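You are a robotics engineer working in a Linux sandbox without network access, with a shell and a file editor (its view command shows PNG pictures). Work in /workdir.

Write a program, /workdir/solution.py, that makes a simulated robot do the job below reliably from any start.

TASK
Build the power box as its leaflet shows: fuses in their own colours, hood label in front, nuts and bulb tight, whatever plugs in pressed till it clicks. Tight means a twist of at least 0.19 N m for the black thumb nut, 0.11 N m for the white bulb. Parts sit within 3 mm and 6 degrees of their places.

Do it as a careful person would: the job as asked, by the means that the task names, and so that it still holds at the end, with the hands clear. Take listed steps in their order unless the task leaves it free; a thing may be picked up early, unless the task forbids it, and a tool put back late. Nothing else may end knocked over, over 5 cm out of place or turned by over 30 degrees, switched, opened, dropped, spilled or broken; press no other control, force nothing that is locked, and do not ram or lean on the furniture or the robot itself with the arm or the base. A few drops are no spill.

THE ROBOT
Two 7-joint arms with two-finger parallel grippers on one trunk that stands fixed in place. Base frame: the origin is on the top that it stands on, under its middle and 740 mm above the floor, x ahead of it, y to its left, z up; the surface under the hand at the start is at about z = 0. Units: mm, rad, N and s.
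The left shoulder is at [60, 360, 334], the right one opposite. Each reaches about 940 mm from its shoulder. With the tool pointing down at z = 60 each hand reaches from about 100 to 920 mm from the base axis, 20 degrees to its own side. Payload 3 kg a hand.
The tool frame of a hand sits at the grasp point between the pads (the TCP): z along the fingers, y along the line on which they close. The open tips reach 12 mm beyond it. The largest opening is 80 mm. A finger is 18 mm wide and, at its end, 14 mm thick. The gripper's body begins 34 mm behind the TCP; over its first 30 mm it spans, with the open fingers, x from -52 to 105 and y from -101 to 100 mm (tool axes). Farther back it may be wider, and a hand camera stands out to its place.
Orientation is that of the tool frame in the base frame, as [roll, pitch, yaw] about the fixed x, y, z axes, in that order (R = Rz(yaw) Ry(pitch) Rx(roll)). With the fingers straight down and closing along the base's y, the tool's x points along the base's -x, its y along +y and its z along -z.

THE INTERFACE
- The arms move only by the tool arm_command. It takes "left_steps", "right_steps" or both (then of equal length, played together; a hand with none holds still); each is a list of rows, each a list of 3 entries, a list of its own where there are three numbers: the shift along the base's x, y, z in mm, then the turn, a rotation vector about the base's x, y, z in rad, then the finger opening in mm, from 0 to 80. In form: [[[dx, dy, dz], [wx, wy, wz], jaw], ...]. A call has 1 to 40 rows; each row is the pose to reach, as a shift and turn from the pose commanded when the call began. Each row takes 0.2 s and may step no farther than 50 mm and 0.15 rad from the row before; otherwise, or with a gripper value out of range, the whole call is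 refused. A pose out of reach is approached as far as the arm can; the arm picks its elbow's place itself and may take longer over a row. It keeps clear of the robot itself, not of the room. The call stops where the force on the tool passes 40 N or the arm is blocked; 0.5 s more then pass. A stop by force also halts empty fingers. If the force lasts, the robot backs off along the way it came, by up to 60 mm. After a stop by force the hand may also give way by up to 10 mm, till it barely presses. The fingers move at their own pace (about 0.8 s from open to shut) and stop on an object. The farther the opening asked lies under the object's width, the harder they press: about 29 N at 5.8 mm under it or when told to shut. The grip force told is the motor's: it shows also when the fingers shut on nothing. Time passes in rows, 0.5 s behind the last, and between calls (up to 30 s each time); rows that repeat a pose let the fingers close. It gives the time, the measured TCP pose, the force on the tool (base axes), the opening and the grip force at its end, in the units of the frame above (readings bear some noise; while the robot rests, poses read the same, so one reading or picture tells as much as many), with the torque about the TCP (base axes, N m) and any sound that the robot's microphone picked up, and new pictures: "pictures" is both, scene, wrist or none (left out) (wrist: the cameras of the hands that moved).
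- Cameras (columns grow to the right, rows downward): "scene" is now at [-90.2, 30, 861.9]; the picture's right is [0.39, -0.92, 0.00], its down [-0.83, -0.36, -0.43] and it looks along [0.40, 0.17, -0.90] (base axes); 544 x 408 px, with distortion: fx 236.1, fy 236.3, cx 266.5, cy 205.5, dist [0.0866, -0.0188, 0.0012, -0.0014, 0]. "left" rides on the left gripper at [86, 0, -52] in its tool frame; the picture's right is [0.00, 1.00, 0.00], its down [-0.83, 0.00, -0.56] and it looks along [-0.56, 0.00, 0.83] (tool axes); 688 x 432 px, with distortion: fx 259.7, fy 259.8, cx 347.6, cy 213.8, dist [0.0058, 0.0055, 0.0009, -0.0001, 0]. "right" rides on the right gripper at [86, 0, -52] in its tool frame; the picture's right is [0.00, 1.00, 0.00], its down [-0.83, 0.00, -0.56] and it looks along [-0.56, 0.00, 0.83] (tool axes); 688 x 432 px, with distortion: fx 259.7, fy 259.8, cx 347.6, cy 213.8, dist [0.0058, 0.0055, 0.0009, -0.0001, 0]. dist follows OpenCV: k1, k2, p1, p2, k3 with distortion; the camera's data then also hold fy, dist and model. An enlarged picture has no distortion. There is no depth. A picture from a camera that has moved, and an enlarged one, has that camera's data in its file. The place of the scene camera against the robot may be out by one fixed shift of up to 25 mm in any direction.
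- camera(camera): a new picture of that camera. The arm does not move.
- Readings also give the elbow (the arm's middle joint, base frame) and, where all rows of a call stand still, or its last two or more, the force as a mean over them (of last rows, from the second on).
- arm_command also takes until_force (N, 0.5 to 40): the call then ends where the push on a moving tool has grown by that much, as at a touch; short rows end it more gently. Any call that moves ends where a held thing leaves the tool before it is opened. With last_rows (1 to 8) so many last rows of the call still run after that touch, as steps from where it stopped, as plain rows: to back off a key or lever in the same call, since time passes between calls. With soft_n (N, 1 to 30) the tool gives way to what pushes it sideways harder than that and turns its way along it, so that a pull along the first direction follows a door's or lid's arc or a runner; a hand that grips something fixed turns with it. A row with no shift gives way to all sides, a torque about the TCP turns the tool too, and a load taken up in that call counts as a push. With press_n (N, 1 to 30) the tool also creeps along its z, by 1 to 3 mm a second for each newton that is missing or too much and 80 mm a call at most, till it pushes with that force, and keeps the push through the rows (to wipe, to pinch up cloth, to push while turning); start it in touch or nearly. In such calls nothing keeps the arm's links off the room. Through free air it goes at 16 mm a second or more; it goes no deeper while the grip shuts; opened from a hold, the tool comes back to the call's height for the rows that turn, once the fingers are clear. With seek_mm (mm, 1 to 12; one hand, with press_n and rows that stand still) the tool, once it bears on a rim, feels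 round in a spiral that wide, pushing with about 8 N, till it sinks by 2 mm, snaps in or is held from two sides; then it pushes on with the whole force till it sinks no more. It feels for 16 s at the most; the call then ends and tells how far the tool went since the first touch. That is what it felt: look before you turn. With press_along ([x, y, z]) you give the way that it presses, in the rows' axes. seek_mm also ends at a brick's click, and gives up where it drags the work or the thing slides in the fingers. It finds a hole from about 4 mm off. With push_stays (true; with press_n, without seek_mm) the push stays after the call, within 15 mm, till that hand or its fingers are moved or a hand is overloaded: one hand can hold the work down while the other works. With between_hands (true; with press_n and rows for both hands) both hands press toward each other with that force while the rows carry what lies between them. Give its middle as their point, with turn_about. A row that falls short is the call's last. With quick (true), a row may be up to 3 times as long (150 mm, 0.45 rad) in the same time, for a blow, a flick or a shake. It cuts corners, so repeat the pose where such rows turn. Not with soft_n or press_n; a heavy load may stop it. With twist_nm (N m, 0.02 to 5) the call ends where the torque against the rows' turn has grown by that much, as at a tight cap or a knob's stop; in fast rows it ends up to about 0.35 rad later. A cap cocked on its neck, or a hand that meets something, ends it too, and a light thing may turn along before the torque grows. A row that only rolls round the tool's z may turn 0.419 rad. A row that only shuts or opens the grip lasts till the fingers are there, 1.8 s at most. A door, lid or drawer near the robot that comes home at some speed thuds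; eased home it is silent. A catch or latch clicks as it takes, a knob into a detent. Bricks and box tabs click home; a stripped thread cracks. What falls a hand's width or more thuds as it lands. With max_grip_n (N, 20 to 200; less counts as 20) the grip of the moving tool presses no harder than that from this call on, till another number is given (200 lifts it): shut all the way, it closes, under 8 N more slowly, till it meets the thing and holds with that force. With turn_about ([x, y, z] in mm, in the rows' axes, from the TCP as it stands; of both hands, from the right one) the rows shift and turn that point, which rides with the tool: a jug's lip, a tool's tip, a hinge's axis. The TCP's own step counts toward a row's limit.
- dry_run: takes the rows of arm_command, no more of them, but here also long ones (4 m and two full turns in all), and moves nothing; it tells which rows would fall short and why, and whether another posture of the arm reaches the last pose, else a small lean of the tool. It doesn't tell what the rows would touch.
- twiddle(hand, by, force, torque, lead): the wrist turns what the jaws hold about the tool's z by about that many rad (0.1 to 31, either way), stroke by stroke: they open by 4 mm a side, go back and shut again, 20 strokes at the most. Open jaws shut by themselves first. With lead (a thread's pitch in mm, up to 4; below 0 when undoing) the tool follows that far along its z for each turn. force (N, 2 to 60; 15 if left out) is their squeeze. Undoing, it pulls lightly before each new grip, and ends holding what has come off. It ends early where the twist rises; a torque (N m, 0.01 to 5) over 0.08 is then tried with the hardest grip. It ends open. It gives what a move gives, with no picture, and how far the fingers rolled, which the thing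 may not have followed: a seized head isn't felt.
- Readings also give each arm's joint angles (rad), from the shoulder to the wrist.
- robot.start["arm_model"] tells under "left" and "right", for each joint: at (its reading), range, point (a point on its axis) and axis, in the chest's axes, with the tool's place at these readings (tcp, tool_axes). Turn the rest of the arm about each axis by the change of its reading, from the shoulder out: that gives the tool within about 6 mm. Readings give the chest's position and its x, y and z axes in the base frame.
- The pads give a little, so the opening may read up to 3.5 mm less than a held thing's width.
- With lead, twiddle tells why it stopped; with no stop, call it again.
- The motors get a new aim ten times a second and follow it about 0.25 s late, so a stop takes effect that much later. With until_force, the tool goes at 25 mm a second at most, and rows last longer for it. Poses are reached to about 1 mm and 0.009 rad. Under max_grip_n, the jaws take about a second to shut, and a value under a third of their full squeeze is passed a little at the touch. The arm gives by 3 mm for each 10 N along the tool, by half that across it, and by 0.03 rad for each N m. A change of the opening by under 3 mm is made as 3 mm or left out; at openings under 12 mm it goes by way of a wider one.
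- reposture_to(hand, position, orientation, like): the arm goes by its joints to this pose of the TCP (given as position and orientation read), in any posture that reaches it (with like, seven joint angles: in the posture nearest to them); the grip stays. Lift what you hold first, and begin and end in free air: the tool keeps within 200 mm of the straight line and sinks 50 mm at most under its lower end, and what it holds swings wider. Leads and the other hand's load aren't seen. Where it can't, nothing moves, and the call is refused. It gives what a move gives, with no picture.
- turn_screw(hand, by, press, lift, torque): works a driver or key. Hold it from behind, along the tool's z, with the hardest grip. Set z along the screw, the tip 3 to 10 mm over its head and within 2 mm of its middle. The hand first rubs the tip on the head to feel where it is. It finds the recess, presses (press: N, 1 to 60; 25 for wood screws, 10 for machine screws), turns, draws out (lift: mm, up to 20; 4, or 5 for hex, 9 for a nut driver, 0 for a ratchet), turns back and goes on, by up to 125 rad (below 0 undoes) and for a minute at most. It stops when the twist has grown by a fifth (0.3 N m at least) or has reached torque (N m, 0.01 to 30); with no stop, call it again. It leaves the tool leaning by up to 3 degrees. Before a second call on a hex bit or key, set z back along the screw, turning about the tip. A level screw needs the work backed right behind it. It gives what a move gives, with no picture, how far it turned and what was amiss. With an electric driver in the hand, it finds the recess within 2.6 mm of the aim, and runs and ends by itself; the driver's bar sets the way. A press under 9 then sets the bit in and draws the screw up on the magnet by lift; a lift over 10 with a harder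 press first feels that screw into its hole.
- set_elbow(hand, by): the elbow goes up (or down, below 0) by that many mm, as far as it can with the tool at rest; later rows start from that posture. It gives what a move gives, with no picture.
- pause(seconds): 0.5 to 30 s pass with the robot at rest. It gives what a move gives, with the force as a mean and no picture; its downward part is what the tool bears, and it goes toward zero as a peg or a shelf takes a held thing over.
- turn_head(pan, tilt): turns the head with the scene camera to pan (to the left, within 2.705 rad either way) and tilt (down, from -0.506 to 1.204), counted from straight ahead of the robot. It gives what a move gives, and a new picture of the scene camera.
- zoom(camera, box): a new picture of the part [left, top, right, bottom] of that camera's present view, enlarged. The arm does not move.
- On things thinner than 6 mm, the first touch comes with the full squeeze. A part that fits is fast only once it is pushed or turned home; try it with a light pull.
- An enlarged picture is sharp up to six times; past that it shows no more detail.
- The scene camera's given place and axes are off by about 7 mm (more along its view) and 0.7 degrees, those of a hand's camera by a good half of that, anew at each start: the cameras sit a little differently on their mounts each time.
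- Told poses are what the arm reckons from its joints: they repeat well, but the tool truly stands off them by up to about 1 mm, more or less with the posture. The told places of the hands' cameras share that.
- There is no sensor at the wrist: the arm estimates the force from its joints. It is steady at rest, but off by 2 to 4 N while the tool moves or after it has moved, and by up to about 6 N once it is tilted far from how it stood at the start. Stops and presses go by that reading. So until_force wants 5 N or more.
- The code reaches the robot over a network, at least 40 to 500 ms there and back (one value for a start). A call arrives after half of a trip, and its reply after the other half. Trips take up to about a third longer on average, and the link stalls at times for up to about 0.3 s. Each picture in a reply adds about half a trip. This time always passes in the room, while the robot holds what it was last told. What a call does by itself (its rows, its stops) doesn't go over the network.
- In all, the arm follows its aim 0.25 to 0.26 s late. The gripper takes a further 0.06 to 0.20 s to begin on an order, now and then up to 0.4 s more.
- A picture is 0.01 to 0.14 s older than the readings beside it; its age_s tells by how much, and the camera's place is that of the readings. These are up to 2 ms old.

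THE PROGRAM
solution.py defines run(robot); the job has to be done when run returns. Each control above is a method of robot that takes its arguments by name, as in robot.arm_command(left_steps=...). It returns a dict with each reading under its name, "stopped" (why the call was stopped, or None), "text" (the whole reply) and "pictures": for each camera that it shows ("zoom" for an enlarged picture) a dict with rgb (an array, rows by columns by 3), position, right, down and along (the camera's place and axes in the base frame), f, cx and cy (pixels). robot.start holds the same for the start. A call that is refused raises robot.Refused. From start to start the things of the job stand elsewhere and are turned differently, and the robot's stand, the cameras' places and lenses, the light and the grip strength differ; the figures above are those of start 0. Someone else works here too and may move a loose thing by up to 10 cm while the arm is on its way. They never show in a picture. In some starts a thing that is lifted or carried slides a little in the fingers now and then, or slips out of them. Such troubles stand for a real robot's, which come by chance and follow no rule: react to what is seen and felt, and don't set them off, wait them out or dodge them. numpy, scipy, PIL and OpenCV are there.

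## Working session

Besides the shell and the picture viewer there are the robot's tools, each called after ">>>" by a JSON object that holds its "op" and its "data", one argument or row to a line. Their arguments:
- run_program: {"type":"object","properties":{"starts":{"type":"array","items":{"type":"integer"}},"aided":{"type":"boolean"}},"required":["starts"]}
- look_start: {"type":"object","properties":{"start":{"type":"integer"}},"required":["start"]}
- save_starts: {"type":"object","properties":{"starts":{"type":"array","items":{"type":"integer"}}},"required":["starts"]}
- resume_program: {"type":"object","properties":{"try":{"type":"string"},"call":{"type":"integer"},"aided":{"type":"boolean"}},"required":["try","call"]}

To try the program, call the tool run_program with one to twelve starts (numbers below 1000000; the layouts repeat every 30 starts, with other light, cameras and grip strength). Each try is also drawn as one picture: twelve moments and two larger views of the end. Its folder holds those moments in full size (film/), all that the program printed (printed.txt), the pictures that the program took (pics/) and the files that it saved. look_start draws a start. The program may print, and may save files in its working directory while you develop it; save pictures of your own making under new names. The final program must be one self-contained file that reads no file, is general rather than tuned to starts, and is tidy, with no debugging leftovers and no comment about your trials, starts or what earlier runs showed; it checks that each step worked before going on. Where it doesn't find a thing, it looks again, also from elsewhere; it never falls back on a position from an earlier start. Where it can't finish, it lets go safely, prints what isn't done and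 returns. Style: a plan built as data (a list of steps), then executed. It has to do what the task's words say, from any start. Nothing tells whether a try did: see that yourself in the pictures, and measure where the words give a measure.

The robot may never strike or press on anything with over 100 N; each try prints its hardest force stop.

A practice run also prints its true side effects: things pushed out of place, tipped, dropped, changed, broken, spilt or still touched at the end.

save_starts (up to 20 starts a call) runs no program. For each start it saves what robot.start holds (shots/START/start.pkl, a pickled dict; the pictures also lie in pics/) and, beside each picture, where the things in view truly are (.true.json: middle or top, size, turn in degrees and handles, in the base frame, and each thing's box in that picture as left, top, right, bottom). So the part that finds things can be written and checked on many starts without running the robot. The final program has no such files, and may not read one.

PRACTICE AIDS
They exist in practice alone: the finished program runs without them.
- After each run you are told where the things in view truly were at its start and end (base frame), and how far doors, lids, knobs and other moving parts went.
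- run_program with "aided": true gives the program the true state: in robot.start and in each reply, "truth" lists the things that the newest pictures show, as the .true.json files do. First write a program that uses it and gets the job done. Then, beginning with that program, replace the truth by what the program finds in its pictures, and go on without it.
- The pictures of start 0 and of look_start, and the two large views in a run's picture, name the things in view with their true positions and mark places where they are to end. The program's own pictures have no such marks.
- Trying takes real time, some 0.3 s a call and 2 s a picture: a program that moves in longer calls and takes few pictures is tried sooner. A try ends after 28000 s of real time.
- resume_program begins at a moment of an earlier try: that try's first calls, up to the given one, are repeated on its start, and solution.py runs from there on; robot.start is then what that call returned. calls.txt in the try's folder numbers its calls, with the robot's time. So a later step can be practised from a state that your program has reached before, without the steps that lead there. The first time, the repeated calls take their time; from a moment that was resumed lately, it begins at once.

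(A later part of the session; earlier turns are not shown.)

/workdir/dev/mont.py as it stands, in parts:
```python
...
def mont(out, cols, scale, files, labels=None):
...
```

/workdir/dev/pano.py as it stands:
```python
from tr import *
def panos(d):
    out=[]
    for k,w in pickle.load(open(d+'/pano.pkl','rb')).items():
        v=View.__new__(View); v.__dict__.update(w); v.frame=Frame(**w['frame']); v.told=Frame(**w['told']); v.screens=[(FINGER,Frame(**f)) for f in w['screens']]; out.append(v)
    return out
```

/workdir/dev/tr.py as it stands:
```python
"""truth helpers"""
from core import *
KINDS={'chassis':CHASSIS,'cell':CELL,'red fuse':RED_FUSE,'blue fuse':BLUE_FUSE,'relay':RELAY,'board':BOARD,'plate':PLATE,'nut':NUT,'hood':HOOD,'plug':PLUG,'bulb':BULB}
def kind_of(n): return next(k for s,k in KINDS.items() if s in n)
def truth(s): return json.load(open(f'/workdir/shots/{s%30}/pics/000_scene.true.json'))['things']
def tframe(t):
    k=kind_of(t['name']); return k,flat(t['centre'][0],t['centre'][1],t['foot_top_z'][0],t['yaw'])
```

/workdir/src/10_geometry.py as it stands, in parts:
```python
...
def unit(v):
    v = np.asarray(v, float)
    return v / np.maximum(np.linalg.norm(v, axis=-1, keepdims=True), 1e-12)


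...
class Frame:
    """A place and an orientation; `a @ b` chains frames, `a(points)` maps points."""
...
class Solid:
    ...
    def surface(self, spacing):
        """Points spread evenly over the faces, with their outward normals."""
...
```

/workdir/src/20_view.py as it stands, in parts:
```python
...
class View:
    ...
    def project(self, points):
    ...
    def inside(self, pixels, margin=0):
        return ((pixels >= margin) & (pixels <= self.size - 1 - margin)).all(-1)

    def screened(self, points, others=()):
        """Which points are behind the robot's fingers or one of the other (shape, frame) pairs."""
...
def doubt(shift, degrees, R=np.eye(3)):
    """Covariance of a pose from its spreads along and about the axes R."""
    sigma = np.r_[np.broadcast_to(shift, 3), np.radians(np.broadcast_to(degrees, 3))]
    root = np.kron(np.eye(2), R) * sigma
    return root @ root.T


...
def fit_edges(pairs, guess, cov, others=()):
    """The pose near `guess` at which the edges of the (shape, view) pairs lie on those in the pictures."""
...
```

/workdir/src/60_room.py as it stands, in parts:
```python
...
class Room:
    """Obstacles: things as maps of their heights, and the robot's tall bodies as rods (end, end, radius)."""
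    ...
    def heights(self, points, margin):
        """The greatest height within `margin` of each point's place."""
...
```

>>> {"op": "run_program", "data": {
  "starts": [31,32,53,59,48,7,44]
}}

```text
start 31: the program ran to its end; ended at 25 s after 32 calls; force stops 0; side effects: none; picture: runs/011_start31/film.png
truly, at the start (base frame, mm): power box chassis middle [216.0, -108.0, 51.0], turned -119.0 degrees; large blue cell middle [537.0, -439.0, 34.0], turned 174.0 degrees; large blue cell middle [302.0, -327.0, 34.0], turned -110.0 degrees; large blue cell middle [587.0, -523.0, 34.0], turned 139.0 degrees; large blue cell middle [421.0, -642.0, 34.0], turned 78.0 degrees; large blue cell middle [240.0, -607.0, 34.0], turned -12.0 degrees; contact plate middle [434.0, -21.0, 9.0], turned -95.0 degrees; red fuse middle [435.0, -311.0, 25.0], turned -91.0 degrees; blue fuse middle [434.0, -371.0, 25.0], turned -91.0 degrees; yellow relay middle [302.0, -486.0, 20.0], turned -111.0 degrees; charger board middle [432.0, -480.0, 34.0], turned -91.0 degrees; black thumb nut middle [466.0, -160.0, 8.0], turned -93.0 degrees; black thumb nut middle [408.0, -210.0, 8.0], turned -172.0 degrees; orange hood middle [307.0, 267.0, 68.0], turned -129.0 degrees; red isolator plug middle [449.0, -595.0, 12.0], turned -7.0 degrees; white bulb middle [346.0, -564.0, 33.0], turned 72.0 degrees
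truly, at the end (base frame, mm): power box chassis middle [216.0, -108.0, 51.0], turned -119.0 degrees; large blue cell middle [185.0, -526.0, 34.0], turned -51.0 degrees; large blue cell middle [537.0, -439.0, 34.0], turned 174.0 degrees; large blue cell middle [302.0, -327.0, 34.0], turned -110.0 degrees; large blue cell middle [587.0, -523.0, 34.0], turned 139.0 degrees; large blue cell middle [421.0, -642.0, 34.0], turned 78.0 degrees; large blue cell middle [240.0, -607.0, 34.0], turned -12.0 degrees; contact plate middle [434.0, -21.0, 9.0], turned -95.0 degrees; red fuse middle [435.0, -311.0, 25.0], turned -91.0 degrees; blue fuse middle [434.0, -371.0, 25.0], turned -91.0 degrees; yellow relay middle [302.0, -486.0, 20.0], turned -111.0 degrees; charger board middle [432.0, -480.0, 34.0], turned -91.0 degrees; black thumb nut middle [466.0, -160.0, 8.0], turned -93.0 degrees; black thumb nut middle [408.0, -210.0, 8.0], turned -172.0 degrees; orange hood middle [307.0, 267.0, 68.0], turned -129.0 degrees; red isolator plug middle [449.0, -595.0, 12.0], turned -7.0 degrees
True [ 3.75 -0.78  0.92] True [ 2.32 -5.38 -3.25]

start 32: the program ran to its end; ended at 18 s after 32 calls; force stops 0; side effects: none; picture: runs/011_start32/film.png
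truly, at the start (base frame, mm): power box chassis middle [302.0, 302.0, 51.0], turned 88.0 degrees; large blue cell middle [149.0, 168.0, 34.0], turned 0.0 degrees; large blue cell middle [640.0, -3.0, 34.0], turned -102.0 degrees; large blue cell middle [89.0, 86.0, 34.0], turned 32.0 degrees; large blue cell middle [365.0, 100.0, 34.0], turned 74.0 degrees; large blue cell middle [222.0, -145.0, 34.0], turned 168.0 degrees; large blue cell middle [237.0, 78.0, 34.0], turned 76.0 degrees; contact plate middle [460.0, 348.0, 9.0], turned 105.0 degrees; red fuse middle [500.0, 198.0, 5.0], turned -18.0 degrees; blue fuse middle [445.0, 20.0, 25.0], turned -90.0 degrees; yellow relay middle [375.0, -4.0, 20.0], turned -19.0 degrees; charger board middle [445.0, -89.0, 34.0], turned -90.0 degrees; black thumb nut middle [420.0, 219.0, 8.0], turned -72.0 degrees; black thumb nut middle [495.0, 160.0, 8.0], turned -87.0 degrees; orange hood middle [208.0, 616.0, 68.0], turned 158.0 degrees; red isolator plug middle [443.0, -220.0, 21.0], turned 138.0 degrees
truly, at the end (base frame, mm): power box chassis middle [302.0, 302.0, 51.0], turned 88.0 degrees; large blue cell middle [149.0, 168.0, 34.0], turned 0.0 degrees; large blue cell middle [640.0, -3.0, 34.0], turned -102.0 degrees; large blue cell middle [89.0, 86.0, 34.0], turned 32.0 degrees; large blue cell middle [365.0, 100.0, 34.0], turned 74.0 degrees; large blue cell middle [222.0, -145.0, 34.0], turned 168.0 degrees; large blue cell middle [237.0, 78.0, 34.0], turned 76.0 degrees; contact plate middle [460.0, 348.0, 9.0], turned 105.0 degrees; red fuse middle [500.0, 198.0, 5.0], turned -18.0 degrees; blue fuse middle [445.0, 20.0, 25.0], turned -90.0 degrees; yellow relay middle [375.0, -4.0, 20.0], turned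 -19.0 degrees; charger board middle [445.0, -89.0, 34.0], turned -90.0 degrees; black thumb nut middle [420.0, 219.0, 8.0], turned -72.0 degrees; black thumb nut middle [495.0, 160.0, 8.0], turned -87.0 degrees; orange hood middle [208.0, 616.0, 68.0], turned 158.0 degrees; red isolator plug middle [443.0, -220.0, 21.0], turned 138.0 degrees
True [-2.91 -0.53 -2.48] True [-1.39 -0.24  6.29]

start 53: the program ran to its end; ended at 19 s after 32 calls; force stops 0; side effects: none; picture: runs/011_start53/film.png
truly, at the start (base frame, mm): power box chassis middle [290.0, 148.0, 51.0], turned -94.0 degrees; large blue cell middle [269.0, -367.0, 34.0], turned 175.0 degrees; large blue cell middle [377.0, -47.0, 34.0], turned -63.0 degrees; large blue cell middle [352.0, -339.0, 34.0], turned -116.0 degrees; large blue cell middle [151.0, -246.0, 34.0], turned 133.0 degrees; large blue cell middle [175.0, -67.0, 34.0], turned 56.0 degrees; large blue cell middle [492.0, -336.0, 34.0], turned 168.0 degrees; contact plate middle [478.0, 266.0, 9.0], turned -97.0 degrees; red fuse middle [447.0, 53.0, 15.0], turned 42.0 degrees; blue fuse middle [460.0, -162.0, 26.0], turned 177.0 degrees; yellow relay middle [156.0, -177.0, 20.0], turned -18.0 degrees; charger board middle [477.0, -199.0, 34.0], turned -93.0 degrees; black thumb nut middle [414.0, 135.0, 8.0], turned -114.0 degrees; black thumb nut middle [412.0, 74.0, 8.0], turned 72.0 degrees; orange hood middle [291.0, 569.0, 68.0], turned -62.0 degrees; red isolator plug middle [475.0, -250.0, 27.0], turned -93.0 degrees
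truly, at the end (base frame, mm): power box chassis middle [290.0, 148.0, 51.0], turned -94.0 degrees; large blue cell middle [269.0, -367.0, 34.0], turned 175.0 degrees; large blue cell middle [377.0, -47.0, 34.0], turned -63.0 degrees; large blue cell middle [352.0, -339.0, 34.0], turned -116.0 degrees; large blue cell middle [151.0, -246.0, 34.0], turned 133.0 degrees; large blue cell middle [175.0, -67.0, 34.0], turned 56.0 degrees; large blue cell middle [492.0, -336.0, 34.0], turned 168.0 degrees; contact plate middle [478.0, 266.0, 9.0], turned -97.0 degrees; red fuse middle [447.0, 53.0, 15.0], turned 42.0 degrees; blue fuse middle [460.0, -162.0, 26.0], turned 177.0 degrees; yellow relay middle [156.0, -177.0, 20.0], turned -18.0 degrees; charger board middle [477.0, -199.0, 34.0], turned -93.0 degrees; black thumb nut middle [414.0, 135.0, 8.0], turned -114.0 degrees; black thumb nut middle [412.0, 74.0, 8.0], turned 72.0 degrees; orange hood middle [291.0, 569.0, 68.0], turned -62.0 degrees; red isolator plug middle [475.0, -250.0, 27.0], turned -93.0 degrees
True [4.12 2.23 8.3 ] True [-2.73 -3.01  2.77]

start 59: the program ran to its end; ended at 24 s after 32 calls; force stops 0; side effects: none; picture: runs/011_start59/film.png
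truly, at the start (base frame, mm): power box chassis middle [309.0, 243.0, 51.0], turned -90.0 degrees; large blue cell middle [173.0, 78.0, 34.0], turned -117.0 degrees; large blue cell middle [590.0, -56.0, 34.0], turned 10.0 degrees; large blue cell middle [88.0, -8.0, 34.0], turned 79.0 degrees; large blue cell middle [559.0, 16.0, 34.0], turned -40.0 degrees; large blue cell middle [594.0, -140.0, 34.0], turned 55.0 degrees; large blue cell middle [502.0, -229.0, 34.0], turned 113.0 degrees; contact plate middle [451.0, 390.0, 9.0], turned -92.0 degrees; red fuse middle [443.0, 84.0, 25.0], turned -89.0 degrees; blue fuse middle [444.0, 24.0, 25.0], turned -89.0 degrees; yellow relay middle [483.0, 270.0, 20.0], turned -122.0 degrees; charger board middle [445.0, -85.0, 34.0], turned -89.0 degrees; black thumb nut middle [417.0, 240.0, 8.0], turned -83.0 degrees; black thumb nut middle [496.0, 215.0, 8.0], turned -81.0 degrees; orange hood middle [471.0, 648.0, 68.0], turned -153.0 degrees; red isolator plug middle [446.0, -136.0, 27.0], turned -89.0 degrees
truly, at the end (base frame, mm): power box chassis middle [309.0, 243.0, 51.0], turned -90.0 degrees; large blue cell middle [173.0, 78.0, 34.0], turned -117.0 degrees; large blue cell middle [590.0, -56.0, 34.0], turned 10.0 degrees; large blue cell middle [88.0, -8.0, 34.0], turned 79.0 degrees; large blue cell middle [559.0, 16.0, 34.0], turned -40.0 degrees; large blue cell middle [594.0, -140.0, 34.0], turned 55.0 degrees; large blue cell middle [502.0, -229.0, 34.0], turned 113.0 degrees; contact plate middle [451.0, 390.0, 9.0], turned -92.0 degrees; red fuse middle [443.0, 84.0, 25.0], turned -89.0 degrees; blue fuse middle [444.0, 24.0, 25.0], turned -89.0 degrees; yellow relay middle [483.0, 270.0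, 20.0], turned -122.0 degrees; charger board middle [445.0, -85.0, 34.0], turned -89.0 degrees; black thumb nut middle [417.0, 240.0, 8.0], turned -83.0 degrees; black thumb nut middle [496.0, 215.0, 8.0], turned -81.0 degrees; orange hood middle [471.0, 648.0, 68.0], turned -153.0 degrees; red isolator plug middle [446.0, -136.0, 27.0], turned -89.0 degrees
True [-0.75 -1.3   9.26] True [-0.98  0.44  2.04]

start 48: the program ran to its end; ended at 14 s after 32 calls; force stops 0; side effects: none; picture: runs/011_start48/film.png
truly, at the start (base frame, mm): power box chassis middle [260.0, 230.0, 51.0], turned 86.0 degrees; large blue cell middle [336.0, -187.0, 34.0], turned 132.0 degrees; large blue cell middle [446.0, 101.0, 34.0], turned -146.0 degrees; large blue cell middle [175.0, -107.0, 34.0], turned 88.0 degrees; large blue cell middle [320.0, -2.0, 34.0], turned 76.0 degrees; large blue cell middle [96.0, 222.0, 34.0], turned -25.0 degrees; large blue cell middle [143.0, 18.0, 34.0], turned -86.0 degrees; contact plate middle [415.0, 330.0, 9.0], turned -95.0 degrees; red fuse middle [424.0, 6.0, 25.0], turned -90.0 degrees; blue fuse middle [425.0, -54.0, 25.0], turned -90.0 degrees; yellow relay middle [30.0, -227.0, 20.0], turned 134.0 degrees; charger board middle [426.0, -163.0, 34.0], turned -90.0 degrees; black thumb nut middle [406.0, 208.0, 8.0], turned -91.0 degrees; black thumb nut middle [384.0, 157.0, 8.0], turned -85.0 degrees; orange hood middle [241.0, 598.0, 68.0], turned -130.0 degrees; red isolator plug middle [446.0, -323.0, 21.0], turned 146.0 degrees
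truly, at the end (base frame, mm): power box chassis middle [260.0, 230.0, 51.0], turned 86.0 degrees; large blue cell middle [336.0, -187.0, 34.0], turned 132.0 degrees; large blue cell middle [446.0, 101.0, 34.0], turned -146.0 degrees; large blue cell middle [175.0, -107.0, 34.0], turned 88.0 degrees; large blue cell middle [320.0, -2.0, 34.0], turned 76.0 degrees; large blue cell middle [96.0, 222.0, 34.0], turned -25.0 degrees; large blue cell middle [143.0, 18.0, 34.0], turned -86.0 degrees; contact plate middle [415.0, 330.0, 9.0], turned -95.0 degrees; red fuse middle [424.0, 6.0, 25.0], turned -90.0 degrees; blue fuse middle [425.0, -54.0, 25.0], turned -90.0 degrees; yellow relay middle [30.0, -227.0, 20.0], turned 134.0 degrees; charger board middle [426.0, -163.0, 34.0], turned -90.0 degrees; black thumb nut middle [406.0, 208.0, 8.0], turned -91.0 degrees; black thumb nut middle [384.0, 157.0, 8.0], turned -85.0 degrees; orange hood middle [241.0, 598.0, 68.0], turned -130.0 degrees; red isolator plug middle [446.0, -323.0, 21.0], turned 146.0 degrees
True [ 2.31 -0.26  6.01] True [ 0.11 -1.08 -3.06]

start 7: the program ran to its end; ended at 29 s after 32 calls; force stops 0; side effects: none; picture: runs/011_start7/film.png
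truly, at the start (base frame, mm): power box chassis middle [170.0, -103.0, 51.0], turned -85.0 degrees; large blue cell middle [611.0, -408.0, 34.0], turned 142.0 degrees; large blue cell middle [287.0, -546.0, 34.0], turned 95.0 degrees; large blue cell middle [387.0, -600.0, 34.0], turned -30.0 degrees; large blue cell middle [332.0, -201.0, 34.0], turned -165.0 degrees; large blue cell middle [234.0, -320.0, 34.0], turned -60.0 degrees; contact plate middle [351.0, -36.0, 9.0], turned 83.0 degrees; red fuse middle [451.0, -247.0, 25.0], turned -90.0 degrees; blue fuse middle [451.0, -307.0, 25.0], turned -90.0 degrees; yellow relay middle [297.0, -303.0, 20.0], turned 53.0 degrees; charger board middle [451.0, -415.0, 34.0], turned -90.0 degrees; black thumb nut middle [435.0, 57.0, 8.0], turned -129.0 degrees; black thumb nut middle [455.0, -23.0, 8.0], turned 36.0 degrees; orange hood middle [335.0, 275.0, 68.0], turned -128.0 degrees; red isolator plug middle [451.0, -467.0, 27.0], turned -90.0 degrees; white bulb middle [275.0, -431.0, 39.0], turned -124.0 degrees
truly, at the end (base frame, mm): power box chassis middle [170.0, -103.0, 51.0], turned -85.0 degrees; large blue cell middle [611.0, -408.0, 34.0], turned 142.0 degrees; large blue cell middle [287.0, -546.0, 34.0], turned 95.0 degrees; large blue cell middle [387.0, -600.0, 34.0], turned -30.0 degrees; large blue cell middle [332.0, -201.0, 34.0], turned -165.0 degrees; large blue cell middle [161.0, -499.0, 34.0], turned -10.0 degrees; large blue cell middle [234.0, -320.0, 34.0], turned -60.0 degrees; contact plate middle [351.0, -36.0, 9.0], turned 83.0 degrees; red fuse middle [451.0, -247.0, 25.0], turned -90.0 degrees; blue fuse middle [451.0, -307.0, 25.0], turned -90.0 degrees; yellow relay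 middle [297.0, -303.0, 20.0], turned 53.0 degrees; charger board middle [451.0, -415.0, 34.0], turned -90.0 degrees; black thumb nut middle [435.0, 57.0, 8.0], turned -129.0 degrees; black thumb nut middle [455.0, -23.0, 8.0], turned 36.0 degrees; orange hood middle [335.0, 275.0, 68.0], turned -128.0 degrees; red isolator plug middle [451.0, -467.0, 27.0], turned -90.0 degrees
True [0.34 2.26 4.59] True [0.   3.43 9.1 ]

start 44: the program ran to its end; ended at 17 s after 32 calls; force stops 0; side effects: none; picture: runs/011_start44/film.png
truly, at the start (base frame, mm): power box chassis middle [226.0, -168.0, 51.0], turned 105.0 degrees; large blue cell middle [326.0, -499.0, 34.0], turned -80.0 degrees; large blue cell middle [328.0, -415.0, 34.0], turned -58.0 degrees; large blue cell middle [222.0, -626.0, 34.0], turned 112.0 degrees; large blue cell middle [376.0, -183.0, 34.0], turned 47.0 degrees; large blue cell middle [484.0, -669.0, 34.0], turned 140.0 degrees; contact plate middle [421.0, -40.0, 9.0], turned -96.0 degrees; red fuse middle [463.0, -268.0, 25.0], turned -90.0 degrees; blue fuse middle [463.0, -328.0, 25.0], turned -90.0 degrees; yellow relay middle [387.0, -473.0, 20.0], turned 141.0 degrees; charger board middle [464.0, -437.0, 34.0], turned -90.0 degrees; black thumb nut middle [389.0, -265.0, 8.0], turned 79.0 degrees; black thumb nut middle [474.0, -195.0, 8.0], turned 46.0 degrees; orange hood middle [384.0, 223.0, 68.0], turned -57.0 degrees; red isolator plug middle [491.0, -586.0, 21.0], turned 104.0 degrees; white bulb middle [365.0, -584.0, 39.0], turned -97.0 degrees
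truly, at the end (base frame, mm): power box chassis middle [226.0, -168.0, 51.0], turned 105.0 degrees; large blue cell middle [326.0, -499.0, 34.0], turned -80.0 degrees; large blue cell middle [328.0, -415.0, 34.0], turned -58.0 degrees; large blue cell middle [222.0, -626.0, 34.0], turned 112.0 degrees; large blue cell middle [149.0, -516.0, 34.0], turned -24.0 degrees; large blue cell middle [376.0, -183.0, 34.0], turned 47.0 degrees; large blue cell middle [484.0, -669.0, 34.0], turned 140.0 degrees; contact plate middle [421.0, -40.0, 9.0], turned -96.0 degrees; red fuse middle [463.0, -268.0, 25.0], turned -90.0 degrees; blue fuse middle [463.0, -328.0, 25.0], turned -90.0 degrees; yellow relay middle [387.0, -473.0, 20.0], turned 141.0 degrees; charger board middle [464.0, -437.0, 34.0], turned -90.0 degrees; black thumb nut middle [389.0, -265.0, 8.0], turned 79.0 degrees; black thumb nut middle [474.0, -195.0, 8.0], turned 46.0 degrees; orange hood middle [384.0, 223.0, 68.0], turned -57.0 degrees; red isolator plug middle [491.0, -586.0, 21.0], turned 104.0 degrees
True [ 0.72 -0.77 12.24] True [-0.28 -1.82  2.53]
```

```bash
cd /workdir/dev && cat > t.py <<'EOF'
from pano import *
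import collections
S=collections.defaultdict(list)
for d in sorted(glob.glob('/workdir/runs/01[01]_*')):
    s=int(d.split('start')[1]); V=panos(d)
    items=[tframe(t) for t in truth(s) if t['tilt']<10]
    items=[(k,fit_edges([(k.shape,v) for v in V],f,doubt(1.5,1)).frame) for k,f in items]
    for v in V:
        g=np.stack(np.meshgrid(np.arange(0,550,10),np.arange(-400,600,10),0),-1).reshape(-1,3); u=v.project(g); u=u[v.inside(u)]
        T=np.median(v.rgb[u[:,1].astype(int),u[:,0].astype(int)],0); print(s,T,end=';')
        F=np.log((v.rgb+8.)/(T+8)); F=np.dstack([F[...,0]-F[...,1],F[...,2]-F[...,1],F.max(-1)])
        for k,f in items:
            for so in k.solids:
                if so.colour is None or so.mark and k is not CELL: continue
                P,N=so.surface(k.radius/15); P=f(P+.5*N); N=N@f.R.T
                if not len(P): continue
                ok=((unit(v.frame.p-P)*N).sum(1)>.35)&v.inside(v.project(P),2); P=P[ok]; P=P[~v.screened(P,[(a.shape,b) for a,b in items])]
                u=v.project(P).round().astype(int)
                S[(k.name if k in(CHASSIS,NUT,CELL) else '',so.colour)].append(F[u[:,1],u[:,0]])
        u=v.project(g[Room(items+[(MOUNTS,Frame())],[]).heights(g,40)==0]); u=u[v.inside(u)].astype(int); S[('','table')].append(F[u[:,1],u[:,0]])
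        if s==21 and v is V[1]:
            for n,(x,y,r) in dict(rack=(1480,350,10),stand=(1343,268,6),bulb=(1359,322,10),paper=(1740,480,6),base=(1350,120,10),floor=(1100,60,20),bench=(1000,300,20)).items():
                x,y,r=int((x-929)/.45),int(y/.45),int(r/.45); S[('',n)].append(F[y-r:y+r,x-r:x+r].reshape(-1,3))
print()
for k,a in S.items():
    a=np.vstack(a); print(str(k).ljust(26),len(a),*[np.percentile(a[:,i],[10,50,90]) for i in range(3)])
EOF
python t.py; rm -f v/a.png; python -c "
from pano import *
mont('v/a.png',3,.3,[v.rgb[...,::-1] for d in('011_start7','011_start31','011_start59') for v in panos('/workdir/runs/'+d)][::1])"
```

```text
21 [159. 143. 115.];21 [161. 147. 121.];34 [150. 134. 108.];34 [145. 134. 108.];31 [164. 144. 111.];31 [183. 173. 143.];32 [156. 137. 108.];32 [160. 149. 119.];44 [161. 145. 117.];44 [172. 151. 119.];48 [136. 123.  98.];48 [146. 130. 103.];53 [166. 149. 120.];53 [155. 155. 132.];59 [161. 154. 130.];59 [162. 149. 119.];7 [157. 144. 115.];7 [210. 177. 134.];
('chassis', 'dark')        5490 [-0.16 -0.11 -0.04] [0.13 0.21 0.26] [-2.22 -0.82 -0.3 ]
('chassis', 'steel')       54 [-0.11 -0.06  0.02] [-0.    0.11  0.21] [-1.99 -0.24  0.52]
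('chassis', 'red')         123 [0.81 1.   1.46] [0.07 0.11 0.2 ] [-1.16  0.04  0.18]
('chassis', 'blue')        127 [-0.69 -0.54 -0.44] [0.72 0.81 1.13] [-0.98  0.27  0.45]
('chassis', 'white')       184 [-0.1  -0.07 -0.04] [0.08 0.13 0.15] [-0.9  0.4  0.5]
('cell', 'blue')           25015 [-0.69 -0.5   1.13] [0.11 0.5  0.58] [-0.69 -0.32  0.03]
('cell', 'red')            5097 [0.13 1.11 1.25] [0.05 0.15 0.44] [-0.28 -0.06  0.06]
('cell', 'steel')          1731 [-0.1  -0.07  0.16] [0.08 0.17 0.27] [-0.31  0.39  0.67]
('', 'brown')              5620 [0.35 0.43 0.55] [-0.65 -0.55 -0.41] [-0.37 -0.06  0.04]
('', 'dark')               643 [-0.11 -0.05  0.44] [-0.12  0.16  0.21] [-2.17 -1.24 -0.83]
('', 'blue')               3656 [-0.78 -0.5   0.02] [0.28 0.84 0.92] [-0.95 -0.06  0.33]
('', 'steel')              2135 [-0.12  0.07  0.17] [-0.23 -0.07  0.17] [-1.09 -0.35  0.34]
('', 'yellow')             5498 [0.01 0.07 0.18] [-1.27 -0.89 -0.53] [-0.35  0.15  0.29]
('', 'green')              3075 [-0.67  0.06  0.16] [-0.65 -0.21 -0.01] [-2.23 -0.96 -0.25]
('thumb nut', 'dark')      14062 [-0.11 -0.06  0.03] [-0.07  0.15  0.21] [-2.05 -1.2  -0.97]
('', 'orange')             4336 [0.48 0.56 0.74] [-0.7  -0.39 -0.26] [-0.46  0.1   0.19]
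('', 'white')              784 [-0.16 -0.09  0.  ] [0.04 0.16 0.21] [-0.21  0.42  0.57]
('', 'table')              37083 [-0.05 -0.02  0.01] [-0.03  0.01  0.04] [-0.09  0.07  0.2 ]
('', 'rack')               1936 [0.07 0.11 0.13] [-0.16 -0.14 -0.1 ] [-0.38  0.05  0.11]
('', 'stand')              676 [0.09 0.11 0.14] [-0.16 -0.15 -0.14] [0.01 0.09 0.12]
('', 'bulb')               1936 [-0.08 -0.07 -0.06] [0.13 0.16 0.17] [0.43 0.51 0.56]
('', 'paper')              676 [-0.06 -0.05 -0.04] [0.11 0.12 0.13] [0.28 0.3  0.3 ]
('', 'base')               1936 [-0.07 -0.06 -0.06] [0.13 0.15 0.16] [0.14 0.18 0.2 ]
('', 'floor')              7744 [0.49 0.56 0.64] [-0.13 -0.08 -0.03] [-0.71 -0.66 -0.61]
('', 'bench')              7744 [-0.19 -0.18 -0.17] [0.01 0.02 0.02] [0.07 0.08 0.11]
('', 'red')                4415 [0.42 1.28 1.53] [-0.21 -0.02  0.11] [-0.78 -0.06  0.07]
```

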